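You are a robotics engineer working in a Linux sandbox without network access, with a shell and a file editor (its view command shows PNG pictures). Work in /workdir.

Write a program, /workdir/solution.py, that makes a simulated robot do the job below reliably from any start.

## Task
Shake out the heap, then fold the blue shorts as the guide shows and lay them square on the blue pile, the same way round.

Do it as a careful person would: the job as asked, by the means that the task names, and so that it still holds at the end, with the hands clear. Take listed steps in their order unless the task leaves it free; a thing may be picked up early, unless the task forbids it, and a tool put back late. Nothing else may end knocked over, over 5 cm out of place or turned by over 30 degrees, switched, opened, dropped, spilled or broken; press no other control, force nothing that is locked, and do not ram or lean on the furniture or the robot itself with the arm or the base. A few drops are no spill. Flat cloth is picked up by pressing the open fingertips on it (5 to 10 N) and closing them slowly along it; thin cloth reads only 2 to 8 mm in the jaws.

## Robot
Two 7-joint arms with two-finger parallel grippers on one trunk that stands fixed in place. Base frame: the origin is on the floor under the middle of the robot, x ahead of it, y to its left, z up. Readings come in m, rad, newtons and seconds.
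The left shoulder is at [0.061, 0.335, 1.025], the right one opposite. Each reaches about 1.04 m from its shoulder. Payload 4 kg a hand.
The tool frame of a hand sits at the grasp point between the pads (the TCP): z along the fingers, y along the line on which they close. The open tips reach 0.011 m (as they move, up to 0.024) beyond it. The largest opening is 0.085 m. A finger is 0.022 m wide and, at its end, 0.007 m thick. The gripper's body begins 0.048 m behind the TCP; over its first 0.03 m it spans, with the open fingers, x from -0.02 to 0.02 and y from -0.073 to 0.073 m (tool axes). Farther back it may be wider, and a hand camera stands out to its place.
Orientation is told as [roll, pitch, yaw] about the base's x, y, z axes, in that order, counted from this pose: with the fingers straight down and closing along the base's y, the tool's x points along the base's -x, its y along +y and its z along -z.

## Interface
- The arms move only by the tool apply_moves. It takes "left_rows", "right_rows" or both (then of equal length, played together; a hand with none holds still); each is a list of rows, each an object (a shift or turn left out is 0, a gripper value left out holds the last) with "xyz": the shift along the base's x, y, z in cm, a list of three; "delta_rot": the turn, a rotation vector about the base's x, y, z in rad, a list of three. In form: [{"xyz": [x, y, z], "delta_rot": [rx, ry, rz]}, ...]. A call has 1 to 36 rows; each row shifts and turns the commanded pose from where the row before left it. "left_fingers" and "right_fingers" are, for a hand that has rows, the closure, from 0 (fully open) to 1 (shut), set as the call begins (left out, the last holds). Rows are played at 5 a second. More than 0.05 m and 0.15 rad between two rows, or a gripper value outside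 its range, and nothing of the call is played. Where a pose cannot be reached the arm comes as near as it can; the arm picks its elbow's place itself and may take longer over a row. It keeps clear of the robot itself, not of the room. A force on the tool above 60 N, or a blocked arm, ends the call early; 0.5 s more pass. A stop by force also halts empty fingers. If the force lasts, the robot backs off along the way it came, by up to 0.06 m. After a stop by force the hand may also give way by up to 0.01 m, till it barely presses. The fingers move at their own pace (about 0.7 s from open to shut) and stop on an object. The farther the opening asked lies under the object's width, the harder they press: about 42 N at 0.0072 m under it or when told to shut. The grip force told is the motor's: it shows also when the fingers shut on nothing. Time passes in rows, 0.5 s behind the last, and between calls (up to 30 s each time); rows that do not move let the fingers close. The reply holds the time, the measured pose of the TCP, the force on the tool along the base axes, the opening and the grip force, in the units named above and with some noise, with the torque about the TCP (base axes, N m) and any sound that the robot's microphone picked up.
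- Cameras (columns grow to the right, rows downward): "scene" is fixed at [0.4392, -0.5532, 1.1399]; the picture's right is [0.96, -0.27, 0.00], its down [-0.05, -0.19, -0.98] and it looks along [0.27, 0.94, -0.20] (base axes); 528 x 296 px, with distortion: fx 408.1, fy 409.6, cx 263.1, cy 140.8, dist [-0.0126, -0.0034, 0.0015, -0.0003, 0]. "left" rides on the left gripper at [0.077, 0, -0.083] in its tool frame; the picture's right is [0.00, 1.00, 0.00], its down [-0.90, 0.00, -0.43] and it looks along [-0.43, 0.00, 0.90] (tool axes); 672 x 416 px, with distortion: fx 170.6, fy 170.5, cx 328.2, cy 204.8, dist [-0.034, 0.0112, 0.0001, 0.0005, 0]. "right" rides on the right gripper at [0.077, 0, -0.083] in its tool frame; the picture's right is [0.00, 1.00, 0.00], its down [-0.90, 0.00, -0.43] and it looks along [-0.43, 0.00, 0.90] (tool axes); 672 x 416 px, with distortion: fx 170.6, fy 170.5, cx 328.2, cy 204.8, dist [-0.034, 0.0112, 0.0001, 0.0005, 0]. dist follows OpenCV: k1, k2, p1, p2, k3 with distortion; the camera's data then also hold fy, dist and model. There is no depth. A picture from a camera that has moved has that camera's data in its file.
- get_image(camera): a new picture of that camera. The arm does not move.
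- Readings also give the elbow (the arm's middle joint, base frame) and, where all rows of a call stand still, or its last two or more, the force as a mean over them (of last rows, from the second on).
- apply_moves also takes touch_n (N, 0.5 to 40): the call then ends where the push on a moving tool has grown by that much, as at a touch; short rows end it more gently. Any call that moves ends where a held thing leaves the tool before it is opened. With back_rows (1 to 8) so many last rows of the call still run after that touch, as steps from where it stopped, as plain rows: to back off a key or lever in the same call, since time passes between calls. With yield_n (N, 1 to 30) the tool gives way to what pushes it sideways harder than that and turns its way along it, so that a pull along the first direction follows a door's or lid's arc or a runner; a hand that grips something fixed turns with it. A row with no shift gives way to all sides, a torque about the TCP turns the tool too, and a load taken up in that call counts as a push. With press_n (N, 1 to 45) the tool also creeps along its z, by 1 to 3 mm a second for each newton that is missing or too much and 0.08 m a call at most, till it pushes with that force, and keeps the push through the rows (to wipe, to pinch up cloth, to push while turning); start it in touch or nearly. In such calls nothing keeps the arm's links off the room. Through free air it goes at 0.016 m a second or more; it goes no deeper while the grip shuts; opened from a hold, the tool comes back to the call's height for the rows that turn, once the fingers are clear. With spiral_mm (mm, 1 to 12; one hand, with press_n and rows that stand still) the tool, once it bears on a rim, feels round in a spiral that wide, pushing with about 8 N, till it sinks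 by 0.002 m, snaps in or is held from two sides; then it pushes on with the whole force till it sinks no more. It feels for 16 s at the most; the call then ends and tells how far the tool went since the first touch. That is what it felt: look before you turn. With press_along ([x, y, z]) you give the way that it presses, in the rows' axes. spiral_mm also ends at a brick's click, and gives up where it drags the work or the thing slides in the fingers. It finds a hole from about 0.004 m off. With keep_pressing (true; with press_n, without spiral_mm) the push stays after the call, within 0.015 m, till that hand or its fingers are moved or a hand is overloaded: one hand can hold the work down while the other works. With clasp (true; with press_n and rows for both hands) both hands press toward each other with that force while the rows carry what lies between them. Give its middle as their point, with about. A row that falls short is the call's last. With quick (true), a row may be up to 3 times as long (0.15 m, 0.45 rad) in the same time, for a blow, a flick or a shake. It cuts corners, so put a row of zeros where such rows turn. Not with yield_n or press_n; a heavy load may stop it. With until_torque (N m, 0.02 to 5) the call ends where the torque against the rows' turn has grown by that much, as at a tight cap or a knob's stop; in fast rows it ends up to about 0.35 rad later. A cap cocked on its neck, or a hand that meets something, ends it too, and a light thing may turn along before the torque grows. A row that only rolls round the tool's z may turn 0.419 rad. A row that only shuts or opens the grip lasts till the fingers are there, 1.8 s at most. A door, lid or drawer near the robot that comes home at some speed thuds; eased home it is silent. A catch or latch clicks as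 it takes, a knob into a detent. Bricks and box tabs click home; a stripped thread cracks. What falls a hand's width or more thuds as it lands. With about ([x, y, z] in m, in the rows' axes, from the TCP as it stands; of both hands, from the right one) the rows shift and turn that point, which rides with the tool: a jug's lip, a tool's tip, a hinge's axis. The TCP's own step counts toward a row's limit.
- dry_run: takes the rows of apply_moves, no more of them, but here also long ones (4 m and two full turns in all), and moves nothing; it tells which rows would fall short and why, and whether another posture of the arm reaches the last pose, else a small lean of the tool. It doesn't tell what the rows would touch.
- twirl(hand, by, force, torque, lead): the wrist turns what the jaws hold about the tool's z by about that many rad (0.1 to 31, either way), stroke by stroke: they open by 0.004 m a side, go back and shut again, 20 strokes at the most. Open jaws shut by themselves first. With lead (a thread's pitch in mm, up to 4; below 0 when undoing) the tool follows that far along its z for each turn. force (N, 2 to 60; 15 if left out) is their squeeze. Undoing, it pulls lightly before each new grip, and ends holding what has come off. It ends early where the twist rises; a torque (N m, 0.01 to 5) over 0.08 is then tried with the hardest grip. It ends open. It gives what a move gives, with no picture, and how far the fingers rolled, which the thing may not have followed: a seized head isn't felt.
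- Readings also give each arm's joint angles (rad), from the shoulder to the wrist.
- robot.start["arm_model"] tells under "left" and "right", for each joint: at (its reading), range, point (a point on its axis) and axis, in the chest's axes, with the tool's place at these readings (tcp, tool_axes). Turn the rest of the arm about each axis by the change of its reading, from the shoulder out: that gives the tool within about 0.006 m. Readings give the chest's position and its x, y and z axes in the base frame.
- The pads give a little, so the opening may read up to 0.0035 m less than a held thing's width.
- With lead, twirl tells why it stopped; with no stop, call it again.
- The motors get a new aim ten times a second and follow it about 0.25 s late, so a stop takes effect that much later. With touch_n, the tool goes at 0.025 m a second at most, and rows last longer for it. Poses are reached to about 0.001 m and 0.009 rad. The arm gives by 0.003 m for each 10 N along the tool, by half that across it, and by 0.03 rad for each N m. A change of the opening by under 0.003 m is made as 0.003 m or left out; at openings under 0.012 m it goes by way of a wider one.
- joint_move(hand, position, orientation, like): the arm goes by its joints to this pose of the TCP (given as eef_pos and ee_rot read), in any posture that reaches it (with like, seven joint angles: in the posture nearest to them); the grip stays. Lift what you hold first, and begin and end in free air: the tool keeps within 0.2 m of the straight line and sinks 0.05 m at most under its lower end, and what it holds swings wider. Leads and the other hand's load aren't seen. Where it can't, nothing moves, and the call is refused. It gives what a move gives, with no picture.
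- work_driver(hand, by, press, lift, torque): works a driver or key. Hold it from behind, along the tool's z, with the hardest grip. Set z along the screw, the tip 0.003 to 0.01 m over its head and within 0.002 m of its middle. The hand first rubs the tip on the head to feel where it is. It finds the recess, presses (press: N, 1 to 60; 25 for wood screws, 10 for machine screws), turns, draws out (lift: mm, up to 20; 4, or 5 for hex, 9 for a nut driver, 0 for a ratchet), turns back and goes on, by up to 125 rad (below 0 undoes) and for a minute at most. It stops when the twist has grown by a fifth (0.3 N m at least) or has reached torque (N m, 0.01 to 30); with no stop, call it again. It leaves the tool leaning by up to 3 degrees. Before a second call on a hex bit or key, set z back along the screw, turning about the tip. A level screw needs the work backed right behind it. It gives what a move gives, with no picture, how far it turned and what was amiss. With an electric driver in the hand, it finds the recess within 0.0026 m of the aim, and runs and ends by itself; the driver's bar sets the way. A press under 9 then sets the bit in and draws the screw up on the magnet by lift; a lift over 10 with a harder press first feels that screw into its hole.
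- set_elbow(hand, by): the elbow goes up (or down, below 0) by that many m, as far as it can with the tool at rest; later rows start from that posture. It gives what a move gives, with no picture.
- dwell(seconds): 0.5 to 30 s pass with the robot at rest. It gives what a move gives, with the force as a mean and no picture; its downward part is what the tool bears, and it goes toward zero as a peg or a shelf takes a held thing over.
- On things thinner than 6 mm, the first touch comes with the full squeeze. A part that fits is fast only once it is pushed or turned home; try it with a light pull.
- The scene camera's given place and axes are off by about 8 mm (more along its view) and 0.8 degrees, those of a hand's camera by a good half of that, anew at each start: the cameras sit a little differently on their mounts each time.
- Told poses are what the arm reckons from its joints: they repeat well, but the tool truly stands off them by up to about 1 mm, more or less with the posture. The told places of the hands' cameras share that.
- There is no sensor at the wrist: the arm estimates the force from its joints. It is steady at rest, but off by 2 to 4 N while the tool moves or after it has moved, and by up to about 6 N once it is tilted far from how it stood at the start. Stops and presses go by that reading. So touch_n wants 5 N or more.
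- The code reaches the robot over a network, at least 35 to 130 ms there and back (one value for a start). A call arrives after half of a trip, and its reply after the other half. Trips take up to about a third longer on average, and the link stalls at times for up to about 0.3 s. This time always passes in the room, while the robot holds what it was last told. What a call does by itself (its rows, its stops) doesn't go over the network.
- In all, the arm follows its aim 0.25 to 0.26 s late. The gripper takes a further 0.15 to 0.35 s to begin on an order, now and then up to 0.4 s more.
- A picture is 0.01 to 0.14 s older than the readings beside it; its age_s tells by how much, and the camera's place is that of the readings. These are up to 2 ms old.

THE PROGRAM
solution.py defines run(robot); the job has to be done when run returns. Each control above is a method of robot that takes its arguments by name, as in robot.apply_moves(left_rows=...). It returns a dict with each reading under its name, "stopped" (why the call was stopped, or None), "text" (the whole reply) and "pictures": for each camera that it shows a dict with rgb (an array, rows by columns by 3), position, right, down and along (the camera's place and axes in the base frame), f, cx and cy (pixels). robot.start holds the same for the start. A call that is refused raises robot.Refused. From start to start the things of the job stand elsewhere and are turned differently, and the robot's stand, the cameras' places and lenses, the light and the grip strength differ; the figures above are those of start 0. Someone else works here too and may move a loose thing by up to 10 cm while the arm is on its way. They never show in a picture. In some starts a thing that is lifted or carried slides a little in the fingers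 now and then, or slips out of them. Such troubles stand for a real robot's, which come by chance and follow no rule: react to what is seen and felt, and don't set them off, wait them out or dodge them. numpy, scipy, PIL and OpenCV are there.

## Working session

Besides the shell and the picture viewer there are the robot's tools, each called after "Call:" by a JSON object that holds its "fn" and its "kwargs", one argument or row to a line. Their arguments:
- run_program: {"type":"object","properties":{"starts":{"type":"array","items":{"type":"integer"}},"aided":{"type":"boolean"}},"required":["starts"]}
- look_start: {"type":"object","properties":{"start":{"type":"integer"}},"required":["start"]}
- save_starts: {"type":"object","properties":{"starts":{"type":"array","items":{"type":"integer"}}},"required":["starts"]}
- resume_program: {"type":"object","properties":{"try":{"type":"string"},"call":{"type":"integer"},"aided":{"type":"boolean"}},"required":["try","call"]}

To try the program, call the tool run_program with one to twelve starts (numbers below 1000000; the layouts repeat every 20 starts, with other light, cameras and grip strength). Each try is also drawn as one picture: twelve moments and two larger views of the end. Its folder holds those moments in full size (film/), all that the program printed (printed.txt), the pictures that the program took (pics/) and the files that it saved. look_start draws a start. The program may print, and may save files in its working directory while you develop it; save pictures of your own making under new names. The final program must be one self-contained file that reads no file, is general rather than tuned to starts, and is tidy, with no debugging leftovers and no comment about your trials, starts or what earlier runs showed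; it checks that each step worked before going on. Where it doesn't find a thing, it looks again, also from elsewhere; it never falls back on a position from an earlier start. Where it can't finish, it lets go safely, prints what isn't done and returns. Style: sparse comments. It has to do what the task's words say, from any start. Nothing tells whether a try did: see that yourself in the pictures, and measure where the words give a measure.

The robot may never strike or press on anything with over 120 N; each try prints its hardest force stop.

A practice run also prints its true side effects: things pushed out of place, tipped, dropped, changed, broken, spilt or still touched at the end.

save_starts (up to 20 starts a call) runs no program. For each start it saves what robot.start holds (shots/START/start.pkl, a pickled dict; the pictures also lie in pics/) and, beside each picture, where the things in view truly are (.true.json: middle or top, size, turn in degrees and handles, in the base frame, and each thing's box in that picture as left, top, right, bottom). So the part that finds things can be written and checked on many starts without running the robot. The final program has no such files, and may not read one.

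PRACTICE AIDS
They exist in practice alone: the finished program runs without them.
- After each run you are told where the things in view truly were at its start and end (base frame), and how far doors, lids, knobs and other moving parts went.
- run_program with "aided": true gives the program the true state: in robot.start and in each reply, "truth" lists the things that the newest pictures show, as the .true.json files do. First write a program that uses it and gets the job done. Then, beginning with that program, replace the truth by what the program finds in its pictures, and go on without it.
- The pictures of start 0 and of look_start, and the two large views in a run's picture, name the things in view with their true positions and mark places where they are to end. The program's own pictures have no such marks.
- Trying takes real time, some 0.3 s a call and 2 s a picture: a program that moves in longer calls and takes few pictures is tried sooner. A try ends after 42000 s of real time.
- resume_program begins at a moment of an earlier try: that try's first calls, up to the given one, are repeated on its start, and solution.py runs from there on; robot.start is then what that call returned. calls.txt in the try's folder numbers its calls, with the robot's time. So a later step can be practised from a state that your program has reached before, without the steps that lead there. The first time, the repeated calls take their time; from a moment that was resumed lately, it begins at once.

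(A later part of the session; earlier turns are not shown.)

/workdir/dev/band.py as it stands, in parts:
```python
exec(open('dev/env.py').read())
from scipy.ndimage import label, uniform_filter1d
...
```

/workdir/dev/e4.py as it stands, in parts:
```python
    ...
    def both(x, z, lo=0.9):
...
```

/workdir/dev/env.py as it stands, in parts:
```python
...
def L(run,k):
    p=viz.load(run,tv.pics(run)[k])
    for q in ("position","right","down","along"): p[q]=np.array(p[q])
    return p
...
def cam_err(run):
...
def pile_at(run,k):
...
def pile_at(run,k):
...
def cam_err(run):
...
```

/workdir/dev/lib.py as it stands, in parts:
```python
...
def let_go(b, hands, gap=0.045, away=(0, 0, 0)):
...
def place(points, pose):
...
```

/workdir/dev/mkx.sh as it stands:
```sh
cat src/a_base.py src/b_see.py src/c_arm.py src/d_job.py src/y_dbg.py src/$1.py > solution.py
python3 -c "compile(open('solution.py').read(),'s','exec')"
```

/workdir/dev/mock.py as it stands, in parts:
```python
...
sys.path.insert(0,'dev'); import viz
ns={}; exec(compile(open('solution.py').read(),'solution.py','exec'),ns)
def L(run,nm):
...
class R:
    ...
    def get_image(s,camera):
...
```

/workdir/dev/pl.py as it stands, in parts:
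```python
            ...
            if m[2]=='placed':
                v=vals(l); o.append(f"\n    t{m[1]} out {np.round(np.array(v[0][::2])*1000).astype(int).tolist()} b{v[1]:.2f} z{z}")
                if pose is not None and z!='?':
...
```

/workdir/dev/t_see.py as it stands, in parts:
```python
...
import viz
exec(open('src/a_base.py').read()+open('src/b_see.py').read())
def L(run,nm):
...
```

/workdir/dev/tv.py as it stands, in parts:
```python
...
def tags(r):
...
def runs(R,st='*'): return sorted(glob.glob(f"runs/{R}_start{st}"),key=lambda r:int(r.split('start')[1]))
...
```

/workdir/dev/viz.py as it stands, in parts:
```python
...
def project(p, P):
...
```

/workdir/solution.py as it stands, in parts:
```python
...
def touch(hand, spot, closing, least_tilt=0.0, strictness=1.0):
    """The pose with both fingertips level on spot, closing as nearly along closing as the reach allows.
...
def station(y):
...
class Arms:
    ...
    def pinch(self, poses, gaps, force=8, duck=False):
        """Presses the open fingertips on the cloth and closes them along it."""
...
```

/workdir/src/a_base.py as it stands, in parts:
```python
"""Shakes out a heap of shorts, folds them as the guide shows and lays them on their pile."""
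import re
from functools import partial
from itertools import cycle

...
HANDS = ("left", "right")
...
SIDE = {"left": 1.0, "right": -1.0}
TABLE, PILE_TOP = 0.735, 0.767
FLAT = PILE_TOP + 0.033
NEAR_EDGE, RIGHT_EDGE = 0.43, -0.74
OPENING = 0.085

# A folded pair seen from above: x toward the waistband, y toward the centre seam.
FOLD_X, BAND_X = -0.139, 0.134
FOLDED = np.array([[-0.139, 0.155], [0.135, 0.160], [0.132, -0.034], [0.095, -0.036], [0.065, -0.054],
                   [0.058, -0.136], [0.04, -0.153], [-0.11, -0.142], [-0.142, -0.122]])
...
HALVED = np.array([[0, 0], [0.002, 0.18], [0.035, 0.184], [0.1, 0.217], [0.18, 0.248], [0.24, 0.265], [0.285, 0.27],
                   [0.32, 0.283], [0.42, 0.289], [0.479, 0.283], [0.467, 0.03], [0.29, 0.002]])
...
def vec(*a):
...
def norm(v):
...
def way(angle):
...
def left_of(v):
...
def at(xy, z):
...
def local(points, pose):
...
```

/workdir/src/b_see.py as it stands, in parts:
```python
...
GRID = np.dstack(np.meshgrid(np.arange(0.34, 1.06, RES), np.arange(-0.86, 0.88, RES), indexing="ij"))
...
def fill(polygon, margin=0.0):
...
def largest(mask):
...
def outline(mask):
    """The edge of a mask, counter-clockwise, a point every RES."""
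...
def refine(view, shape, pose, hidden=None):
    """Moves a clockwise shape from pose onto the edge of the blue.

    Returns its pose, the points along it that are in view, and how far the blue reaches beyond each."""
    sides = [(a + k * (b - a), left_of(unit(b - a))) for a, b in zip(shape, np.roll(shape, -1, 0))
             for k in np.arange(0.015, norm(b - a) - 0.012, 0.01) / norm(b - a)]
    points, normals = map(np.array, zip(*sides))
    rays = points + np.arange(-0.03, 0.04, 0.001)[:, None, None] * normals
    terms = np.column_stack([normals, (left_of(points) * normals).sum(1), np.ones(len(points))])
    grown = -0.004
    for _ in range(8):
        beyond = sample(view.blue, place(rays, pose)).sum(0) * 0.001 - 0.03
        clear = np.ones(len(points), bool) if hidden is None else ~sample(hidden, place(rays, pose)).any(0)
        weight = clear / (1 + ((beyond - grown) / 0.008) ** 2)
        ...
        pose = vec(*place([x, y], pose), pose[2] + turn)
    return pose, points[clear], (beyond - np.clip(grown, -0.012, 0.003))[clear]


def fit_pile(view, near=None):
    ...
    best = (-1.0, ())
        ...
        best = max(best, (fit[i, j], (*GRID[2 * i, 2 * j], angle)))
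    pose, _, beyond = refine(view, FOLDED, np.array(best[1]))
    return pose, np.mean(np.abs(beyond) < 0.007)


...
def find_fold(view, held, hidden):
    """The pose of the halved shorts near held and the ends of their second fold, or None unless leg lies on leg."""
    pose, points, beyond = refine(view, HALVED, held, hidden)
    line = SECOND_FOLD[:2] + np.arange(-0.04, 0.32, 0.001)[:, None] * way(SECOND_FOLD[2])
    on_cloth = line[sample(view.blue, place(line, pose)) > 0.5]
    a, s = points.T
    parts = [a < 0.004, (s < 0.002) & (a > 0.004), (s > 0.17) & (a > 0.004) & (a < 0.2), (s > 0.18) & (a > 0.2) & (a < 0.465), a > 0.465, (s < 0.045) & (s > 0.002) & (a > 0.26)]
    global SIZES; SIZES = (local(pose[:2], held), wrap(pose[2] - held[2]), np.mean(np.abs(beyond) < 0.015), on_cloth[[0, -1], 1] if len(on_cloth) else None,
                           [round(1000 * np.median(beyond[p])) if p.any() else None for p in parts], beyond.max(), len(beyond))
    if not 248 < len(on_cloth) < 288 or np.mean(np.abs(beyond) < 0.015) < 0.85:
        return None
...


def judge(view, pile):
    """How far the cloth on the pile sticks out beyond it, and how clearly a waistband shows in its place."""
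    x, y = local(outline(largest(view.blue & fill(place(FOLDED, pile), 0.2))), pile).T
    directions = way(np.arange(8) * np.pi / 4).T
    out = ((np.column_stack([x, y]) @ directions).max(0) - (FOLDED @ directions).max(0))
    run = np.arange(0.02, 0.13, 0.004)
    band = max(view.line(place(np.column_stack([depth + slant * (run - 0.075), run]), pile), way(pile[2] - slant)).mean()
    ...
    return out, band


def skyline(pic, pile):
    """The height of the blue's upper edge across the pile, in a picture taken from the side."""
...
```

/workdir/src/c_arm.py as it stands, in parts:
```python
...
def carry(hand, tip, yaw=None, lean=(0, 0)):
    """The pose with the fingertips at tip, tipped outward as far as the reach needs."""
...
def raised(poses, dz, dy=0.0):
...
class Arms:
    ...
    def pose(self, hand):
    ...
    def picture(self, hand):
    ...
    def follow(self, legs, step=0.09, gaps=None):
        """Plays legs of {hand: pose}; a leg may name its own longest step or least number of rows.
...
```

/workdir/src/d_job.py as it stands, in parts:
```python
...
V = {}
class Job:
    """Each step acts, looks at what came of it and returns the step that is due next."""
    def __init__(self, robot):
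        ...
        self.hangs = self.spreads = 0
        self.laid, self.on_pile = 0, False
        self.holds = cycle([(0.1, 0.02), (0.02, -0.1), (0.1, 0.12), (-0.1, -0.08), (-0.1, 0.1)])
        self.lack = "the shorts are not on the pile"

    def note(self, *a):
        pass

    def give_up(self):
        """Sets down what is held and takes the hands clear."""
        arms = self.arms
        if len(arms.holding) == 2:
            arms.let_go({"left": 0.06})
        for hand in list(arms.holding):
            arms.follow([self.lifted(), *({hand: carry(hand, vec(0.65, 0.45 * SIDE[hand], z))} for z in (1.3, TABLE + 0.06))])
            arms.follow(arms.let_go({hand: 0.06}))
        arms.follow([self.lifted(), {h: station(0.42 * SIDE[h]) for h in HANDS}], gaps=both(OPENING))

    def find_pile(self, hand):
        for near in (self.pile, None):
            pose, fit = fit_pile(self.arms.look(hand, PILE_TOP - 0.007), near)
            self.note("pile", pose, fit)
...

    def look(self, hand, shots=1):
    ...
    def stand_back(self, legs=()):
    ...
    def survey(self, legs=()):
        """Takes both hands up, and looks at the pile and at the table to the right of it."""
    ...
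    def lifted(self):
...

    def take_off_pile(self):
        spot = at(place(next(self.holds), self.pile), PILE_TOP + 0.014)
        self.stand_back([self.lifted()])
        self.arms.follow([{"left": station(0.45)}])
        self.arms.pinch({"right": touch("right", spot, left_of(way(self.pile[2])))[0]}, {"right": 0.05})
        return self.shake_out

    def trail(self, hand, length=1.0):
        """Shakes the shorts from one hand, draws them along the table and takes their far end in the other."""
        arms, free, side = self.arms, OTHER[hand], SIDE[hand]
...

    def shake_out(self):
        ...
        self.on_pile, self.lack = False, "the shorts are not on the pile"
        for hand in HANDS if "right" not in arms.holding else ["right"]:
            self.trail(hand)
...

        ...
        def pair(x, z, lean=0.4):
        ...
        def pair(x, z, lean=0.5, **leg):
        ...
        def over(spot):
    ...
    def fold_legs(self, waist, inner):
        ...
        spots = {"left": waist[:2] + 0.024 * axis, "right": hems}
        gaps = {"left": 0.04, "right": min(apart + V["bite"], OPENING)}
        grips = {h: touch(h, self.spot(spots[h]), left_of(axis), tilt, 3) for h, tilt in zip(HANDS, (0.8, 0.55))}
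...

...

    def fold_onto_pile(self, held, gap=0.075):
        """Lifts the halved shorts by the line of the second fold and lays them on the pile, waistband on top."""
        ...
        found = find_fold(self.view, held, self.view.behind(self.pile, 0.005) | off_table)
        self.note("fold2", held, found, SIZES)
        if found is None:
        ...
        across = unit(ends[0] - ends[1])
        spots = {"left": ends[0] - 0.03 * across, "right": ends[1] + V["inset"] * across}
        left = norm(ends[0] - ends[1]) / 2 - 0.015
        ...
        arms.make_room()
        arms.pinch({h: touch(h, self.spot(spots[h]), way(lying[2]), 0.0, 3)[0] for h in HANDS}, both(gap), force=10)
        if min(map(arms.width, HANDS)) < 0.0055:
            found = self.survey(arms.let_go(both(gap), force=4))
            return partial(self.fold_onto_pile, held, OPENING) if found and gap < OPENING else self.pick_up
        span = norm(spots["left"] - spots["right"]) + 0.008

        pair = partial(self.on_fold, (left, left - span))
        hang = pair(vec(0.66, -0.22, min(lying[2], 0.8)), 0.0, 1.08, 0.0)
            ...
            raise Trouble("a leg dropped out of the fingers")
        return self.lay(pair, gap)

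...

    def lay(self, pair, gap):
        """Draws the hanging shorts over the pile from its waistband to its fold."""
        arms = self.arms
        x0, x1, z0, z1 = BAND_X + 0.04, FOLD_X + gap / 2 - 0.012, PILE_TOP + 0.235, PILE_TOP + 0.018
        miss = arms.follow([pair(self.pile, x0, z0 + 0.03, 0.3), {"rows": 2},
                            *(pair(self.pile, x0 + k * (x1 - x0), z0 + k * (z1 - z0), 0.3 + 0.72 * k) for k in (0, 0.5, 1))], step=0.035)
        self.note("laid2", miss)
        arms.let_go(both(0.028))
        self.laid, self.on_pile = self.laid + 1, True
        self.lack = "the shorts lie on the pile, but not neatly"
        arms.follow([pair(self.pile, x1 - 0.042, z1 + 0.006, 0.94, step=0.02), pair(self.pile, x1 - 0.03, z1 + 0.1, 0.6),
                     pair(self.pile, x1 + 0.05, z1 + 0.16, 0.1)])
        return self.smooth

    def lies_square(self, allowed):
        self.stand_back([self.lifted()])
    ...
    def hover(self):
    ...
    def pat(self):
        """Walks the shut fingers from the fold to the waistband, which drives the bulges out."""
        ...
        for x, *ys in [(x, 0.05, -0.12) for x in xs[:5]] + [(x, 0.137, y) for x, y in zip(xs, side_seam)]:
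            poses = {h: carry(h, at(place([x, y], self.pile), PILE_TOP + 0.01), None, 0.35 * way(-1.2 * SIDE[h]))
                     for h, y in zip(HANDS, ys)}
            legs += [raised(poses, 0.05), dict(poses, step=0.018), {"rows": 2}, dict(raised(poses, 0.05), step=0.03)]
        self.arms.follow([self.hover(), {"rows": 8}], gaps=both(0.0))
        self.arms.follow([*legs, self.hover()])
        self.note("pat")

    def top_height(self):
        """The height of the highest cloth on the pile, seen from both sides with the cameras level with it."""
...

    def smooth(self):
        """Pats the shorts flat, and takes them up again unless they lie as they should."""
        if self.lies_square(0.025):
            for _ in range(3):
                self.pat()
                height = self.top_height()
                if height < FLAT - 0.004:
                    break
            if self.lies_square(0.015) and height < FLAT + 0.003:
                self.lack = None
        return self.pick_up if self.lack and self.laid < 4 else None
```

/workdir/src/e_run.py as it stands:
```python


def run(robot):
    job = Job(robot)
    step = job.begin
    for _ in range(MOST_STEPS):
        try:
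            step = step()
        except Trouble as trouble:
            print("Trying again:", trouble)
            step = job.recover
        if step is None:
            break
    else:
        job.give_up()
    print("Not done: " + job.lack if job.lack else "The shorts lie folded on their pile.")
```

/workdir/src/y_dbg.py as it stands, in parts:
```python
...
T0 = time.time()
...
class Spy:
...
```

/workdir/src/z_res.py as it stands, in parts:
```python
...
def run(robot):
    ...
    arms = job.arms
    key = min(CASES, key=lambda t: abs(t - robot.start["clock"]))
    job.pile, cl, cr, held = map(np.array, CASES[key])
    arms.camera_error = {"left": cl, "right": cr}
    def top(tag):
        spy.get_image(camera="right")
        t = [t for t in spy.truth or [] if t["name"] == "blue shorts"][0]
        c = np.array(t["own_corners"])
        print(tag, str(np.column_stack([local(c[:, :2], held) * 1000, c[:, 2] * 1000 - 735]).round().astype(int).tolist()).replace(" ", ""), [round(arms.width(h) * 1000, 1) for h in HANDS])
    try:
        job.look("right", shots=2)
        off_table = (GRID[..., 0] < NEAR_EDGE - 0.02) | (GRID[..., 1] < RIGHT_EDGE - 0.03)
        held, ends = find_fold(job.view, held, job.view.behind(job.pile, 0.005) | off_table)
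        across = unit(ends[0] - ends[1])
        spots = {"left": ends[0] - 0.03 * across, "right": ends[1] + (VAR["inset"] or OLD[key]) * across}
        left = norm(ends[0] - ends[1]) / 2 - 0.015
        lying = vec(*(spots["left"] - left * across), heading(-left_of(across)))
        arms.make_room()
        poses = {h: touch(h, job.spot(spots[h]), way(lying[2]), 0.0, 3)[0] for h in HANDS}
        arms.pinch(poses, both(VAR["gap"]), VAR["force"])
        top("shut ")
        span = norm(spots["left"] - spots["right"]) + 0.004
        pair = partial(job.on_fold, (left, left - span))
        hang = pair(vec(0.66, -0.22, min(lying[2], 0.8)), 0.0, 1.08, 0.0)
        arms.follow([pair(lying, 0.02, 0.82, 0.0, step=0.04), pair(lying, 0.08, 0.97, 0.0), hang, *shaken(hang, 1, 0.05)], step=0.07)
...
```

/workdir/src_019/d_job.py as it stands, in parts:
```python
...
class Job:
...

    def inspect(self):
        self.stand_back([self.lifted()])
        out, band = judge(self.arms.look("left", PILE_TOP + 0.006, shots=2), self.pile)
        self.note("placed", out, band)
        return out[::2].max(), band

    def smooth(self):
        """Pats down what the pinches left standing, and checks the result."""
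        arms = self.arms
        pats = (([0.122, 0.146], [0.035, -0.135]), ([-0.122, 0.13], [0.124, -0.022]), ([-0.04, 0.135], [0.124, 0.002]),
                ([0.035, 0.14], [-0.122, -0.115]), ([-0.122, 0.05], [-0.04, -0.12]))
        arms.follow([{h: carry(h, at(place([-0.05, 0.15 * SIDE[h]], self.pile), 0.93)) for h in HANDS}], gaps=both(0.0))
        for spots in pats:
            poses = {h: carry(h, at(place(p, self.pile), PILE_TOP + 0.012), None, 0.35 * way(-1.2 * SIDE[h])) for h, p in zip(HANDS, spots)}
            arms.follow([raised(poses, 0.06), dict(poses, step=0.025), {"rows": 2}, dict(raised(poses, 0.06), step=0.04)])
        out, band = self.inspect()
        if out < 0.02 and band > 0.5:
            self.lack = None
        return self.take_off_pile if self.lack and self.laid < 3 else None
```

```bash
cd /workdir && python3 - <<'EOF'
s=open('src/d_job.py').read()
s=s.replace('''    def fold_onto_pile(self, held, gap=0.075):''','''    def fold_onto_pile(self, held, inset=0.05):''')
s=s.replace('''ends[1] + V["inset"] * across''','''ends[1] + inset * across''')
s=s.replace('''for h in HANDS}, both(gap), force=10)''','''for h in HANDS}, both(OPENING), force=10)''')
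s=s.replace('''            found = self.survey(arms.let_go(both(gap), force=4))
            return partial(self.fold_onto_pile, held, OPENING) if found and gap < OPENING else self.pick_up''','''            found = self.survey(arms.let_go(both(OPENING), force=4))
            return partial(self.fold_onto_pile, held, 0.07) if found and inset < 0.07 else self.pick_up''')
s=s.replace("return self.lay(pair, gap)","return self.lay(pair)").replace("def lay(self, pair, gap):","def lay(self, pair):").replace("FOLD_X + gap / 2 - 0.012","FOLD_X + 0.029")
s=s.replace('''V["bite"]''','0.056')
s=s.replace('''            poses = {h: carry(h, at(place([x, y], self.pile), PILE_TOP + 0.01), None, 0.35 * way(-1.2 * SIDE[h]))
                     for h, y in zip(HANDS, ys)}
            legs += [raised(poses, 0.05), dict(poses, step=0.018), {"rows": 2}, dict(raised(poses, 0.05), step=0.03)]
''','''            down, out = ({h: carry(h, at(place([x, y], self.pile), PILE_TOP + 0.01), None, 0.35 * way(-1.2 * SIDE[h]))
                          for h, y in zip(HANDS, (ys[0], ys[1] + k * (ys[1] == -0.12)))} for k in (V["tug"], 0))
            legs += [raised(down, 0.05), dict(down, step=0.018), {"rows": 1}, out, dict(raised(out, 0.05), step=0.03)]
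''')
s=s.replace('''        self.note("pat")
''','''        self.arms.picture("right")
        self.note("edge")
''')
open('src/d_job.py','w').write(s)
s=open('src/z_res.py').read()
a=s.index('    def top(tag)')
s=s[:a]+'''    def top(tag):
        spy.get_image(camera="right")
        t = [t for t in spy.truth or [] if t["name"] == "blue shorts"][0]
        c = np.array(t["own_corners"] + [t["neck"]] + t["corners"])
        print(tag, str((local(c[:, :2], job.pile) * 1000).round().astype(int).tolist()).replace(" ", ""), t["top_z"])
    try:
        job.note("calib", arms.camera_error)
        job.find_pile("left")
        job.look("right", shots=2)
        job.fold_onto_pile(held)
        job.lies_square(0.025)
        top("laid")
        for V["tug"] in (0.0, 0.015):
            job.pat()
            top("pat")
            job.lies_square(0.025)
    except Exception:
        print(traceback.format_exc()[-700:])
    print("real", int(time.time() - T0))
'''
open('src/z_res.py','w').write(s)
EOF
sh dev/mkx.sh z_res
```

```text
(no output)
```

Call:
{"fn": "resume_program", "kwargs": {
  "try": "033_start9",
  "call": 105,
  "aided": true
}}

```text
start 9: the program ran to its end; ended at 347 s after 38 calls; force stops 0; side effects: none; picture: runs/043_start9/film.png
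truly, at the start (base frame, m): blue shorts middle [0.641, 0.435, 0.767], its own corners (two of the hem, then the upper outer ends) [[0.619, 0.484, 0.736], [0.604, 0.354, 0.736], [0.617, 0.365, 0.763], [0.591, 0.42, 0.737]], the middle of its top edge [0.672, 0.358, 0.803], 21% lying open; folded blue shorts middle [0.662, -0.026, 0.759], turned -85.0 degrees; folded blue shorts middle [0.653, -0.028, 0.743], turned -86.0 degrees
truly, at the end (base frame, m): blue shorts middle [0.645, -0.002, 0.777], its own corners (two of the hem, then the upper outer ends) [[0.751, -0.141, 0.777], [0.716, -0.136, 0.768], [0.788, -0.035, 0.788], [0.791, -0.04, 0.775]], the middle of its top edge [0.776, 0.139, 0.769], 30% lying open; folded blue shorts middle [0.662, -0.026, 0.759], turned -85.0 degrees; folded blue shorts middle [0.653, -0.028, 0.743], turned -86.0 degrees
laid [[83,-113],[42,-112],[123,-15],[122,-23],[125,155],[-116,153],[-127,-119],[78,-119],[125,155]] 0.808
pat [[83,-115],[44,-112],[124,-18],[124,-23],[124,156],[-138,132],[-135,-114],[77,-121],[124,156]] 0.802
pat [[78,-121],[44,-113],[123,-18],[125,-23],[123,157],[-138,132],[-136,-114],[73,-128],[123,157]] 0.8
real 540
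```

Call:
{"fn": "resume_program", "kwargs": {
  "try": "033_start18",
  "call": 91,
  "aided": true
}}

```text
start 18: the program ran to its end; ended at 311 s after 39 calls; force stops 0; side effects: none; picture: runs/044_start18/film.png
truly, at the start (base frame, m): blue shorts middle [0.641, 0.435, 0.767], its own corners (two of the hem, then the upper outer ends) [[0.619, 0.484, 0.736], [0.604, 0.354, 0.736], [0.617, 0.365, 0.763], [0.591, 0.42, 0.737]], the middle of its top edge [0.672, 0.358, 0.803], 21% lying open; folded blue shorts middle [0.674, 0.011, 0.759], turned -88.0 degrees; folded blue shorts middle [0.664, 0.007, 0.743], turned -89.0 degrees
truly, at the end (base frame, m): blue shorts middle [0.662, 0.032, 0.776], its own corners (two of the hem, then the upper outer ends) [[0.742, -0.126, 0.773], [0.672, -0.114, 0.773], [0.812, -0.007, 0.785], [0.812, 0.001, 0.763]], the middle of its top edge [0.809, 0.174, 0.77], 32% lying open; folded blue shorts middle [0.674, 0.011, 0.759], turned -88.0 degrees; folded blue shorts middle [0.664, 0.007, 0.743], turned -89.0 degrees
laid [[63,-129],[-8,-114],[134,-16],[133,-10],[135,161],[-135,147],[-131,-131],[58,-139],[135,161]] 0.808
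pat [[60,-131],[-10,-118],[132,-19],[133,-11],[135,161],[-129,154],[-129,-132],[55,-141],[135,161]] 0.793
pat [[59,-137],[-11,-123],[133,-20],[133,-12],[135,161],[-129,154],[-130,-134],[55,-147],[135,161]] 0.792
real 523
```

```bash
cd /workdir && cat > dev/ev.py <<'EOF'
"""ev.py RUNS tag [k] [starts]: views in the pile frame (tag placed/edge)"""
import sys; exec(open('dev/env.py').read())
ims=[]; res=0.0011
for R in sys.argv[1].split(','):
  for r in tv.runs(R):
    s=r.split('start')[1]
    if len(sys.argv)>4 and s not in sys.argv[4].split(','): continue
    for tag in sys.argv[2].split(','):
      T=[t for t in tv.tags(r) if t[0]==tag]
      for k in map(int,sys.argv[3].split(',')):
        if not T[k:][:1]: continue
        hand='left' if tag=='placed' else 'right'
        n=T[k][1]-(tag=='placed'); pile=pile_at(r,n); p=L(r,n)
        x=np.cross(p['right'],p['along']*0.9-0.43*p['down']); ax=np.column_stack([x,p['right'],np.cross(x,p['right'])])
        p['position']=p['position']-ax@cam_err(r)[hand]
        X,Y=np.meshgrid(np.arange(0.19,-0.19,-res),np.arange(0.21,-0.21,-res),indexing='ij')
        P=place(np.dstack([X,Y]),pile); u,v=viz.project(p,np.dstack([P,np.full(X.shape,0.772)]))
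        im=cv2.remap(p['rgb'][:,:,::-1].copy(),u.astype(np.float32),v.astype(np.float32),cv2.INTER_CUBIC)
        im=cv2.convertScaleAbs(im,alpha=170/np.median(im.max(2)[100:250,100:250]))
        cv2.polylines(im,[np.round(np.column_stack([0.21-FOLDED[:,1],0.19-FOLDED[:,0]])/res).astype(np.int32)],True,(0,255,255),1)
        cv2.putText(im,f"s{s} {tag} t{T[k][2]}",(5,15),0,0.55,(0,0,255),2); ims.append(im)
c=min(4,len(ims))
while len(ims)%c: ims.append(ims[0]*0)
cv2.imwrite('v/b.png',np.vstack([np.hstack(ims[i:i+c]) for i in range(0,len(ims),c)]))
EOF
python3 dev/ev.py 043,044 placed,edge 0,-1
```

```text
Traceback (most recent call last):
  File "/workdir/dev/ev.py", line 15, in <module>
    p['position']=p['position']-ax@cam_err(r)[hand]
                                   ~~~~~~~^^^
  File "<string>", line 30, in cam_err
  File "<string>", line 14, in cam_err
  File "<string>", line 11, in vals
ValueError: malformed node or string on line 1: <ast.Name object at 0x7f110cfb79d0>
```

View /workdir/v/b.png

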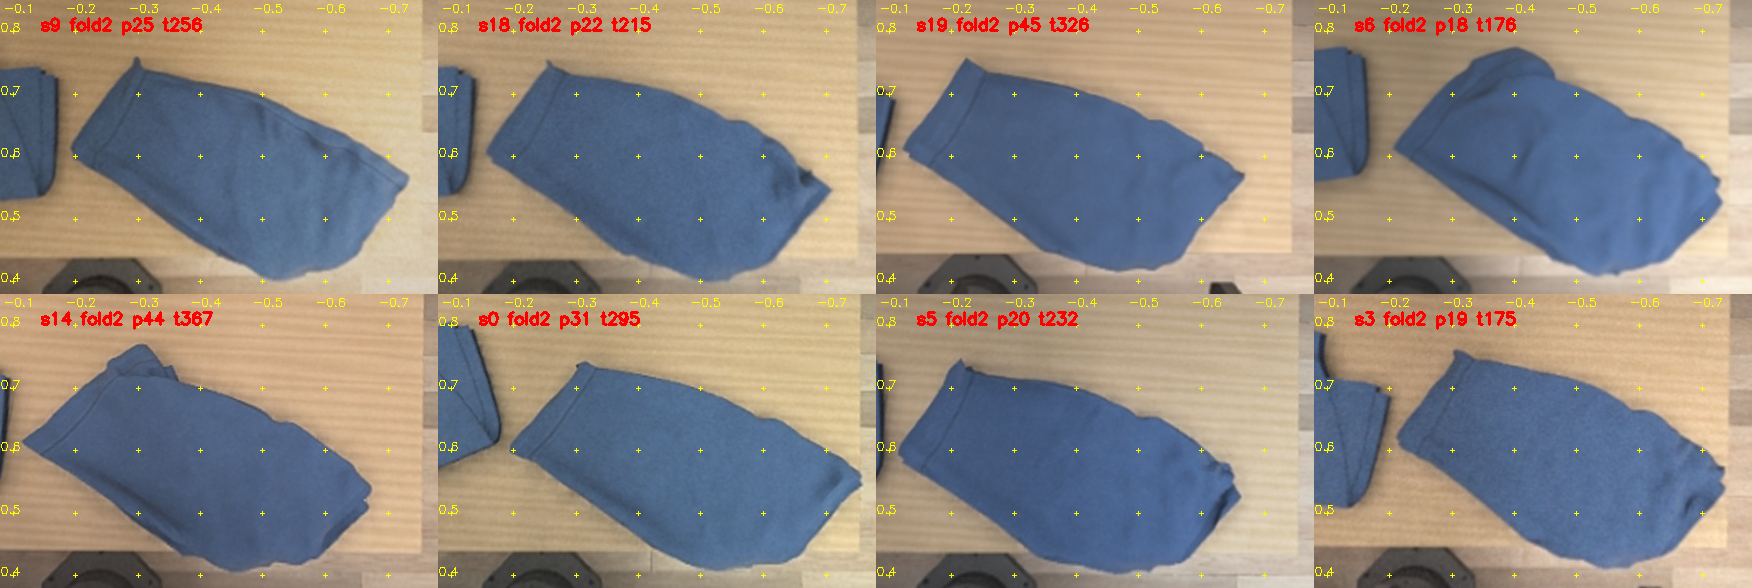

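```bash
cd /workdir && sed -i 's/(p\\d+ )?/(p-?\\d+ )?/' dev/env.py && python3 dev/ev.py 043,044 placed,edge 0,-1; grep -h " placed " runs/04[34]*/log.txt
```

```text
#17 t=287 placed p7 [-0.005, -0.018, 0.004, -0.016, -0.0, -0.013, -0.014, 0.001] 1.0
#28 t=316 placed p13 [-0.006, -0.017, 0.005, -0.016, -0.001, -0.014, -0.012, 0.0] 1.0
#38 t=347 placed p18 [-0.007, -0.018, 0.005, -0.016, -0.001, -0.014, -0.013, 0.001] 1.0
#17 t=243 placed p7 [0.009, -0.004, 0.009, -0.009, -0.001, -0.004, -0.01, 0.0] 0.976
#29 t=279 placed p13 [0.009, -0.005, 0.009, -0.009, -0.001, -0.004, -0.01, -0.001] 0.99
#39 t=310 placed p18 [0.008, -0.005, 0.009, -0.009, -0.001, -0.002, -0.007, 0.002] 0.985
```

View /workdir/v/b.png

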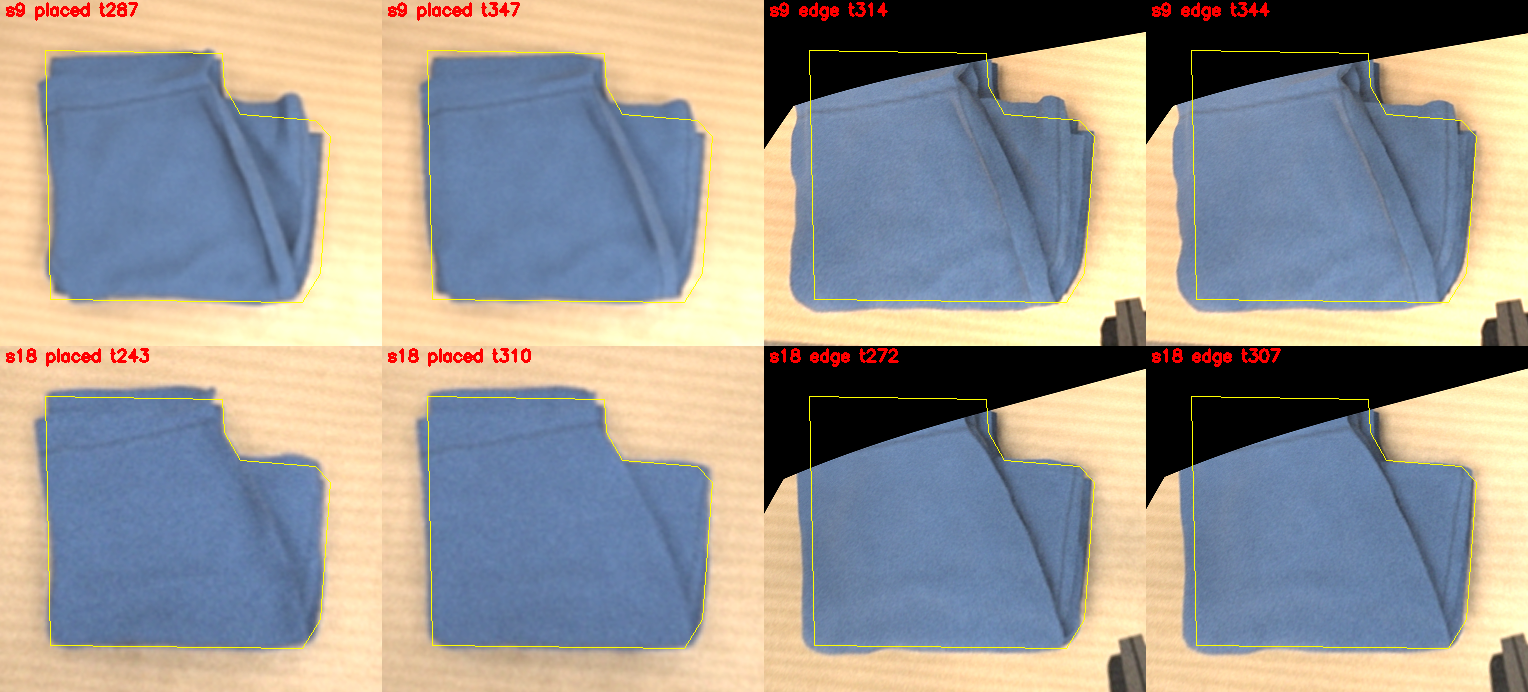

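```bash
cd /workdir && sed -n 1,3p runs/043_start9/calls.txt; sed -n 116,126p runs/043_start9/calls.txt; python3 dev/lg.py 043 9 12 24 | cut -c1-200; python3 - <<'EOF'
s=open('src/z_res.py').read()
a=s.index('    try:')
s=s[:a]+'''    def pose(h, x, y, z):
        return carry(h, at(place([x, y], job.pile), PILE_TOP + z), None, 0.35 * way(-1.2 * SIDE[h]))
    try:
        job.note("calib", arms.camera_error)
        job.note("pile", job.pile, 1.0)
        arms.follow([job.hover(), {"rows": 8}], gaps=both(0.0))
        top("laid")
        for pin, x, y0, y1 in TUGS:
            down = {"left": pose("left", *pin, 0.01), "right": pose("right", x, y0, 0.008)}
            out = {**down, "right": pose("right", x, y1, 0.008)}
            arms.follow([raised(down, 0.05), dict(down, step=0.018), {"rows": 1}, dict(out, step=0.008), {"rows": 2}])
            print([np.round(arms.now[h + "_force"]).tolist() for h in HANDS], end=" ")
            arms.follow([dict(raised(out, 0.05), step=0.03)])
            top("tug")
        arms.follow([job.hover()])
        V["tug"] = 0
        job.pat()
        top("pat")
        job.lies_square(0.025)
    except Exception:
        print(traceback.format_exc()[-700:])
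    print("real", int(time.time() - T0))


TUGS = [((-0.04, 0.137), -0.04, -0.1, -0.125), ((0.0, 0.137), 0.0, -0.1, -0.125), ((0.04, 0.137), 0.04, -0.1, -0.125), ((-0.12, 0.137), 0.03, -0.11, -0.125)]
'''
s=s.replace('abs(t - robot.start["clock"])','abs(t + 30 - robot.start["clock"])')
open('src/z_res.py','w').write(s)
EOF
sh dev/mkx.sh z_res
```

```text
1 8.7 s joint_move
2 17.7 s joint_move
3 18.5 s apply_moves
116 278.9 s get_image
117 281.1 s apply_moves
118 284.6 s apply_moves
119 287.4 s apply_moves
120 287.5 s get_image
121 287.6 s get_image
122 288.0 s get_image
123 288.1 s get_image
124 291.2 s apply_moves
125 299.0 s apply_moves
126 306.6 s apply_moves
#12 281 | 0.531 0.081 0.796 w27.4 F1 q 1.1 1.0 0.4 2.3 -0.5 -1.0 1.0 | 0.544 -0.097 0.798 w27.8 F3 q 1.6 1.4 1.1 2.2 0.2 -0.4 -3.1 
#13 285 | 0.594 0.088 0.963 w27.8 F2 q 0.8 0.7 0.6 1.2 -0.4 1.3 1.3 | 0.607 -0.111 0.964 w27.8 F2 q 0.6 0.7 0.3 1.2 -0.1 1.2 -1.8 
#14 287 | 0.540 0.004 1.160 w85.1 F1 q 1.0 0.7 1.1 0.8 -0.6 1.8 -0.3 | 0.540 -0.420 1.160 w84.7 F2 q -0.9 0.5 -1.2 1.2 0.5 1.6 -0.2 
#17 t=287 placed p7 [-0.005, -0.018, 0.004, -0.016, -0.0, -0.013, -0.014, 0.001] 1.0
#17 t=287     true [[0.755, -0.133, 0.784], [0.714, -0.135, 0.768], [0.788, -0.032, 0.805], [0.788, -0.04, 0.784]] [0.778, 0.138, 0.77] 0.3 0.808
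#17 t=287     ext [[0.538, 0.118, 0.786], [0.546, -0.154, 0.781], [0.751, -0.139, 0.772], [0.778, 0.138, 0.77]] [0.645, -0.002, 0.779]
#19 291 | 0.601 0.140 0.941 w0.0 F2 q 0.7 0.8 0.9 1.2 -0.6 1.4 0.4 | 0.627 -0.199 0.941 w0.0 F1 q -0.2 0.9 -1.0 1.1 0.7 1.5 -0.4 
#20 299 | 0.696 0.032 0.845 w0.0 F2 q 0.6 1.0 0.7 1.1 -0.9 1.1 0.6 | 0.708 -0.149 0.846 w0.0 F2 q -0.3 1.2 -1.1 1.1 0.8 1.1 -0.3 
#21 307 | 0.650 0.117 0.846 w0.0 F1 q 0.6 0.9 0.7 1.4 -1.0 1.1 0.8 | 0.665 -0.104 0.845 w0.0 F1 q -0.2 1.1 -1.1 1.3 0.8 1.0 -0.4 
#22 314 | 0.602 0.140 0.940 w0.0 F1 q 0.8 0.8 0.9 1.2 -0.6 1.4 0.4 | 0.627 -0.200 0.941 w0.0 F1 q -0.2 0.9 -1.0 1.1 0.8 1.5 -0.5 
#23 t=314 edge p9
#23 t=314     true [[0.755, -0.135, 0.78], [0.716, -0.135, 0.768], [0.789, -0.035, 0.789], [0.79, -0.04, 0.776]] [0.777, 0.138, 0.769] 0.3 0.802
```

Call:
{"fn": "resume_program", "kwargs": {
  "try": "043_start9",
  "call": 119,
  "aided": true
}}

```text
start 9: the program ran to its end; ended at 343 s after 26 calls; force stops 0; side effects: none; picture: runs/045_start9/film.png
truly, at the start (base frame, m): blue shorts middle [0.641, 0.435, 0.767], its own corners (two of the hem, then the upper outer ends) [[0.619, 0.484, 0.736], [0.604, 0.354, 0.736], [0.617, 0.365, 0.763], [0.591, 0.42, 0.737]], the middle of its top edge [0.672, 0.358, 0.803], 21% lying open; folded blue shorts middle [0.662, -0.026, 0.759], turned -85.0 degrees; folded blue shorts middle [0.653, -0.028, 0.743], turned -86.0 degrees
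truly, at the end (base frame, m): blue shorts middle [0.646, -0.007, 0.777], its own corners (two of the hem, then the upper outer ends) [[0.752, -0.155, 0.774], [0.717, -0.142, 0.768], [0.789, -0.036, 0.788], [0.792, -0.041, 0.775]], the middle of its top edge [0.776, 0.137, 0.769], 31% lying open; folded blue shorts middle [0.662, -0.026, 0.759], turned -85.0 degrees; folded blue shorts middle [0.653, -0.028, 0.743], turned -86.0 degrees
laid [[83,-113],[42,-112],[123,-15],[123,-23],[126,155],[-115,153],[-127,-119],[79,-119],[126,155]] 0.808
[[1.0, -0.0, 2.0], [1.0, 3.0, 4.0]] tug [[83,-115],[42,-113],[124,-14],[123,-22],[126,155],[-114,150],[-125,-122],[77,-121],[126,155]] 0.808
[[0.0, -0.0, 2.0], [1.0, 4.0, 4.0]] tug [[80,-117],[45,-115],[124,-14],[123,-23],[125,154],[-113,150],[-125,-122],[78,-123],[125,154]] 0.808
[[0.0, 0.0, -0.0], [-1.0, 4.0, 5.0]] tug [[79,-135],[44,-120],[125,-15],[124,-24],[125,153],[-113,148],[-127,-123],[79,-135],[125,153]] 0.808
[[2.0, -1.0, 1.0], [1.0, 2.0, 4.0]] tug [[78,-135],[44,-120],[124,-14],[124,-24],[125,153],[-136,127],[-127,-123],[78,-135],[125,153]] 0.809
pat [[78,-135],[44,-120],[124,-19],[127,-24],[124,154],[-137,128],[-133,-121],[78,-135],[124,154]] 0.802
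real 560
```

```bash
cd /workdir && sed -i 's/pile p(\\d+) /pile p(-?\\d+) /' dev/env.py && python3 dev/ev.py 045 placed,edge -1; grep -h " placed " runs/045*/log.txt
```

```text
#26 t=342 placed p9 [-0.006, -0.018, 0.002, -0.016, -0.003, -0.012, -0.008, 0.008] 1.0
```

View /workdir/v/b.png

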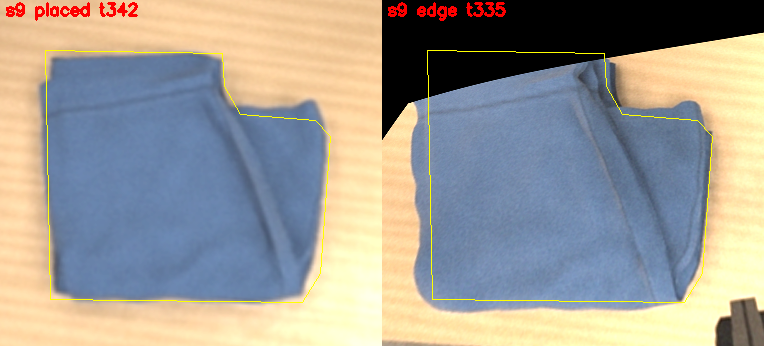

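```bash
cd /workdir && python3 - <<'EOF'
s=open('src/d_job.py').read()
def rep(a,b):
    global s
    assert s.count(a)==1,(s.count(a),a)
    s=s.replace(a,b)
rep("V = {}\n\n","")
a=s.index("    def take_off_pile"); b=s.index("    def trail")
s=s[:a]+'''    def take_off_pile(self):
        """Takes the cloth on the pile where it is creased, since the pile's own is smooth."""
        self.stand_back([self.lifted()])
        spot = at(most_creased(self.arms.look("left", FLAT), place(next(self.holds), self.pile)), PILE_TOP + 0.014)
        self.note("crease", local(spot[:2], self.pile))
        self.arms.pinch({"left": touch("left", spot, left_of(way(self.pile[2])))[0]}, {"left": 0.05})
        return self.shake_out

'''+s[b:]
rep('''for hand in HANDS if "right" not in arms.holding else ["right"]:''','''for hand in ("right", *HANDS) if arms.holding == {"right"} else HANDS:''')
rep("cycle([(0.1, 0.02), (0.02, -0.1), (0.1, 0.12), (-0.1, -0.08), (-0.1, 0.1)])","cycle([(0, 0), (-0.1, -0.1), (0.1, 0.1), (-0.1, 0.1), (0.1, -0.1)])")
rep('''        miss = arms.follow([pair(self.pile, x0, z0 + 0.03, 0.3), {"rows": 2},
                            *(pair(self.pile, x0 + k * (x1 - x0), z0 + k * (z1 - z0), 0.3 + 0.72 * k) for k in (0, 0.5, 1))], step=0.035)
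        self.note("laid2", miss)
''','''        over = partial(pair, vec(*place([0, -0.0035], self.pile), self.pile[2] - 0.025))
        arms.follow([over(x0, z0 + 0.03, 0.3), {"rows": 2},
                     *(over(x0 + k * (x1 - x0), z0 + k * (z1 - z0), 0.3 + 0.72 * k) for k in (0, 0.5, 1))], step=0.035)
        self.note("laid2")
''')
rep('''        arms.follow([pair(self.pile, x1 - 0.042, z1 + 0.006, 0.94, step=0.02), pair(self.pile, x1 - 0.03, z1 + 0.1, 0.6),
                     pair(self.pile, x1 + 0.05, z1 + 0.16, 0.1)])
''','''        arms.follow([over(x1 - 0.042, z1 + 0.006, 0.94, step=0.02), over(x1 - 0.03, z1 + 0.1, 0.6), over(x1 + 0.05, z1 + 0.16, 0.1)])
''')
rep('''spots["right"]) + 0.008

''','''spots["right"]) + 0.006
''')
a=s.index("    def lies_square"); b=s.index("    def top_height")
s=s[:a]+'''    def inspect(self):
        self.stand_back([self.lifted()])
        out, band = judge(self.arms.look("left", PILE_TOP + 0.006, shots=2), self.pile)
        self.note("placed", out, band)
        return out, band > 0.4

    def hover(self):
        return {h: carry(h, at(place([-0.05, 0.17 * SIDE[h]], self.pile), 0.92)) for h in HANDS}

    def pat(self, widen):
        """Strokes the hems out toward the pile's edge, then walks the shut fingers from the fold to the waistband."""
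        def down(x, *ys):
            return {h: carry(h, at(place([x, y], self.pile), PILE_TOP + 0.009), None, 0.35 * way(-1.2 * SIDE[h]))
                    for h, y in zip(HANDS, ys)}

        xs = np.linspace(-0.122, 0.118, 7)
        side_seam = -0.112, -0.102, -0.088, -0.072, -0.055, -0.037, -0.024
        spots = [(x, 0.137, -0.1, 0.025) for x in xs[2:5] if widen]
        spots += [(x, 0.05, -0.12, 0) for x in xs[:5]] + [(x, 0.137, y, 0) for x, y in zip(xs, side_seam)]
        legs = []
        for x, left, right, stroke in spots:
            first, last = down(x, left, right), down(x, left, right - stroke)
            legs += [raised(first, 0.05), dict(first, step=0.018), {"rows": 1},
                     dict(last, step=0.007), dict(raised(last, 0.05), step=0.03)]
        self.arms.follow([self.hover(), {"rows": 8}], gaps=both(0.0))
        self.arms.follow([*legs, self.hover()])

'''+s[b:]
a=s.index("    def smooth")
s=s[:a]+'''    def smooth(self):
        """Pats the shorts flat, and takes them up again unless they lie as they should."""
        out, band_shows = self.inspect()
        if band_shows and out.max() < 0.022:
            for widen in (out[3] < 0, False):
                self.pat(widen)
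                flat = self.top_height() < FLAT - 0.0015
                if flat:
                    break
            out, band_shows = self.inspect()
            if flat and band_shows and out.max() < 0.015 and out[1] + out[3] > -0.01:
                self.lack = None
        return self.pick_up if self.lack and self.arms.now["clock"] < MOST_SECONDS - 600 else None
'''
rep("        self.laid, self.on_pile = 0, False\n","        self.on_pile = False\n")
rep('''        self.laid, self.on_pile = self.laid + 1, True
        self.lack = "the shorts lie on the pile, but not neatly"
''','''        self.on_pile, self.lack = True, "the shorts lie on the pile, but not neatly"
''')
open('src/d_job.py','w').write(s)

s=open('src/b_see.py').read()
a=s.index("    a, s = points.T\n"); b=s.index("    if not 248 <")
s=s[:a]+s[b:]
rep("pose, points, beyond = refine(view, HALVED","pose, beyond = refine(view, HALVED")
rep("pose, _, beyond = refine(","pose, beyond = refine(")
rep("    Returns its pose, the points along it that are in view, and how far the blue reaches beyond each.","    Returns its pose, and how far the blue reaches beyond it at those points along it that are in view.")
rep("return pose, points[clear], (beyond","return pose, (beyond")
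rep('''    """How far the cloth on the pile sticks out beyond it, and how clearly a waistband shows in its place."""
    x, y = local(outline(largest(view.blue & fill(place(FOLDED, pile), 0.2))), pile).T
    directions = way(np.arange(8) * np.pi / 4).T
    out = ((np.column_stack([x, y]) @ directions).max(0) - (FOLDED @ directions).max(0))
''','''    """How far cloth sticks out beyond the pile's far, left, near and right edge, and how clearly a waistband shows on top."""
    edge = local(outline(largest(view.blue & fill(place(FOLDED, pile), 0.2))), pile)
    out = np.r_[edge.max(0) - FOLDED.max(0), FOLDED.min(0) - edge.min(0)]
''')
rep('''def skyline(''','''def most_creased(view, near):
    creases = cv2.GaussianBlur(sum(map(np.abs, view.bends)), (0, 0), 14) * (norm(GRID - near) < 0.12)
    return GRID[np.unravel_index(creases.argmax(), creases.shape)]


def skyline(''')
open('src/b_see.py','w').write(s)
s=open('src/d_job.py').read(); rep("held, found, SIZES)","held, found)"); open('src/d_job.py','w').write(s)
s=open('src/a_base.py').read(); rep("OPENING = 0.085\n","OPENING = 0.085\nMOST_SECONDS, MOST_TROUBLES = 2300, 25\n"); open('src/a_base.py','w').write(s)
open('src/e_run.py','w').write('''

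def run(robot):
    job = Job(robot)
    step, troubles = job.begin, 0
    while step and troubles < MOST_TROUBLES and job.arms.now["clock"] < MOST_SECONDS:
        try:
            step = step()
        except Trouble as trouble:
            print("Trying again:", trouble)
            step, troubles = job.recover, troubles + 1
    if step:
        job.give_up()
    print("Not done: " + job.lack if job.lack else "The shorts lie folded on their pile.")
''')
s=open('src/d_job.py').read()
a=s.index("    def give_up"); b=s.index("    def find_pile")
s=s[:a]+'''    def give_up(self):
        """Sets down what is held and takes the hands clear."""
        arms = self.arms
        with suppress(Trouble):
            if len(arms.holding) == 2:
                arms.let_go({"left": 0.06})
            for hand in list(arms.holding):
                arms.follow([self.lifted(), *({hand: carry(hand, vec(0.65, 0.45 * SIDE[hand], z))} for z in (1.3, TABLE + 0.06))])
                arms.follow(arms.let_go({hand: 0.06}))
        with suppress(Trouble):
            arms.follow([self.lifted(), {h: station(0.42 * SIDE[h]) for h in HANDS}], gaps=both(OPENING))

'''+s[b:]
open('src/d_job.py','w').write(s)
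s=open('src/a_base.py').read(); rep("import re\n","import re\nfrom contextlib import suppress\n"); open('src/a_base.py','w').write(s)
EOF
cat > dev/final.py <<'EOF'
import re
s="".join(open(f"src/{n}.py").read() for n in ("a_base","b_see","c_arm","d_job","e_run"))
s=s.replace("    def note(self, *a):\n        pass\n\n","")
s=re.sub(r"(?m)^ +self\.note\(.*\n","",s)
assert "note" not in s
compile(s,"solution.py","exec"); open("solution.py","w").write(s); print(len(s.split("\n")),"lines")
EOF
python3 dev/final.py; cat dev/mock.py; python3 -m pyflakes solution.py 2>&1 | head
```

```text
952 lines
import sys,pickle,numpy as np,os
from scipy.spatial.transform import Rotation as Rot
sys.path.insert(0,'dev'); import viz
ns={}; exec(compile(open('solution.py').read(),'solution.py','exec'),ns)
def L(run,nm):
    p=viz.load(run,nm)
    for k in ("position","right","down","along"): p[k]=np.array(p[k])
    return p
class R:
    class Refused(Exception): pass
    def __init__(s,i):
        s.start=pickle.load(open(f'shots/{i}/start.pkl','rb')); s.r=dict(s.start); s.r['text']='clock'; s.r['stopped']=None; s.i=i; s.k=0
        s.pics={'right':L(f'runs/008_start{i}','002_right'),'left':L(f'runs/008_start{i}','003_left')}
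        s.pics['scene']=None
    def apply_moves(s,**k):
        r=dict(s.r); n=0
        for h in ('left','right'):
            rows=k.get(h+'_rows')
            if not rows: continue
            assert len(rows)<=36 and n in (0,len(rows)); n=len(rows)
            p=np.array(r[h+'_eef_pos']); A=Rot.from_euler('xyz',r[h+'_ee_rot'])
            for w in rows:
                d=np.array(w.get('xyz',[0,0,0]))/100; e=np.array(w.get('delta_rot',[0,0,0]))
                assert np.linalg.norm(d)<=0.15 and np.linalg.norm(e)<=0.45
                p=p+d; A=Rot.from_rotvec(e)*A
            r[h+'_eef_pos']=p.round(4).tolist(); r[h+'_ee_rot']=A.as_euler('xyz').tolist()
            if h+'_fingers' in k:
                assert 0<=k[h+'_fingers']<=1
                r[h+'_gripper_width']=max(0.004,0.085*(1-k[h+'_fingers']))
        r['clock']+=n*0.2+0.6; s.r=r; return r
    def joint_move(s,hand,position,orientation,like):
        s.r=dict(s.r); s.r[hand+'_eef_pos']=position; s.r[hand+'_ee_rot']=orientation; return s.r
    def get_image(s,camera):
        if len(sys.argv)>2 and s.r['clock']>1.5:
            seq=[(0,'left','003_left'),(8,'right','012_right'),(22,'left','025_left'),(40,'right','037_right')]
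            for t,c,n in seq:
                if s.r['clock']>t: s.pics[c]=L('/workdir/runs/008_start5',n if n!='012_right' else '015_right')
            if s.r['clock']>40: s.pics['left']=L('/workdir/runs/008_start5','003_left')
            if s.r['clock']>55: s.pics['right']=L('/workdir/runs/007_start2','055_right')
        return {'pictures':s.pics}
r=R(int(sys.argv[1])); os.chdir('v'); ns['run'](r); print(r.r['clock'])
python3.13: No module named pyflakes
```

```bash
cd /workdir && sed -i 's/np.array(v\[0\]\[::2\])/np.array(v[0][::len(v[0])\/\/4])/' dev/pl.py && cat > src/z_res.py <<'EOF'


CASES = {72: ([0.664, 0.051, -0.152], [0.01, -0.002, 0.002], [0.005, -0.001, 0.001], 1),
         287: ([0.664, -0.026, 0.073], [0.002, 0.004, 0.0], [0.003, 0.001, 0.0], 0)}


def run(robot):
    spy = Spy(robot, 9000)
    job = Job(spy)
    arms = job.arms
    key = min(CASES, key=lambda t: abs(t - robot.start["clock"]))
    job.pile, cl, cr, kind = map(np.array, CASES[key])
    arms.camera_error = {"left": cl, "right": cr}
    job.note("calib", arms.camera_error)
    job.note("pile", job.pile, 1.0)
    try:
        if kind == 0:
            print(job.smooth(), job.lack)
        step = job.pick_up if kind == 0 else job.recover
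        while step != job.shake_out:
            print(getattr(step, "func", step).__name__)
            step = step()
        job.give_up()
    except Exception:
        print(traceback.format_exc()[-700:])
    print("real", int(time.time() - T0))
EOF
sh dev/mkx.sh z_res
```

```text
(no output)
```

Call:
{"fn": "resume_program", "kwargs": {
  "try": "043_start9",
  "call": 119,
  "aided": true
}}

```text
start 9: the program ran to its end; ended at 417 s after 46 calls; force stops 0; side effects: none; picture: runs/046_start9/film.png
truly, at the start (base frame, m): blue shorts middle [0.641, 0.435, 0.767], its own corners (two of the hem, then the upper outer ends) [[0.619, 0.484, 0.736], [0.604, 0.354, 0.736], [0.617, 0.365, 0.763], [0.591, 0.42, 0.737]], the middle of its top edge [0.672, 0.358, 0.803], 21% lying open; folded blue shorts middle [0.662, -0.026, 0.759], turned -85.0 degrees; folded blue shorts middle [0.653, -0.028, 0.743], turned -86.0 degrees
truly, at the end (base frame, m): blue shorts middle [0.643, 0.447, 0.762], its own corners (two of the hem, then the upper outer ends) [[0.526, 0.346, 0.744], [0.527, 0.398, 0.737], [0.784, 0.418, 0.767], [0.763, 0.383, 0.749]], the middle of its top edge [0.726, 0.418, 0.736], 21% lying open
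<bound method Job.pick_up of <<run_path>.Job object at 0x7fb45b774c20>> the shorts are not on the pile
pick_up
take_off_pile
real 500
```

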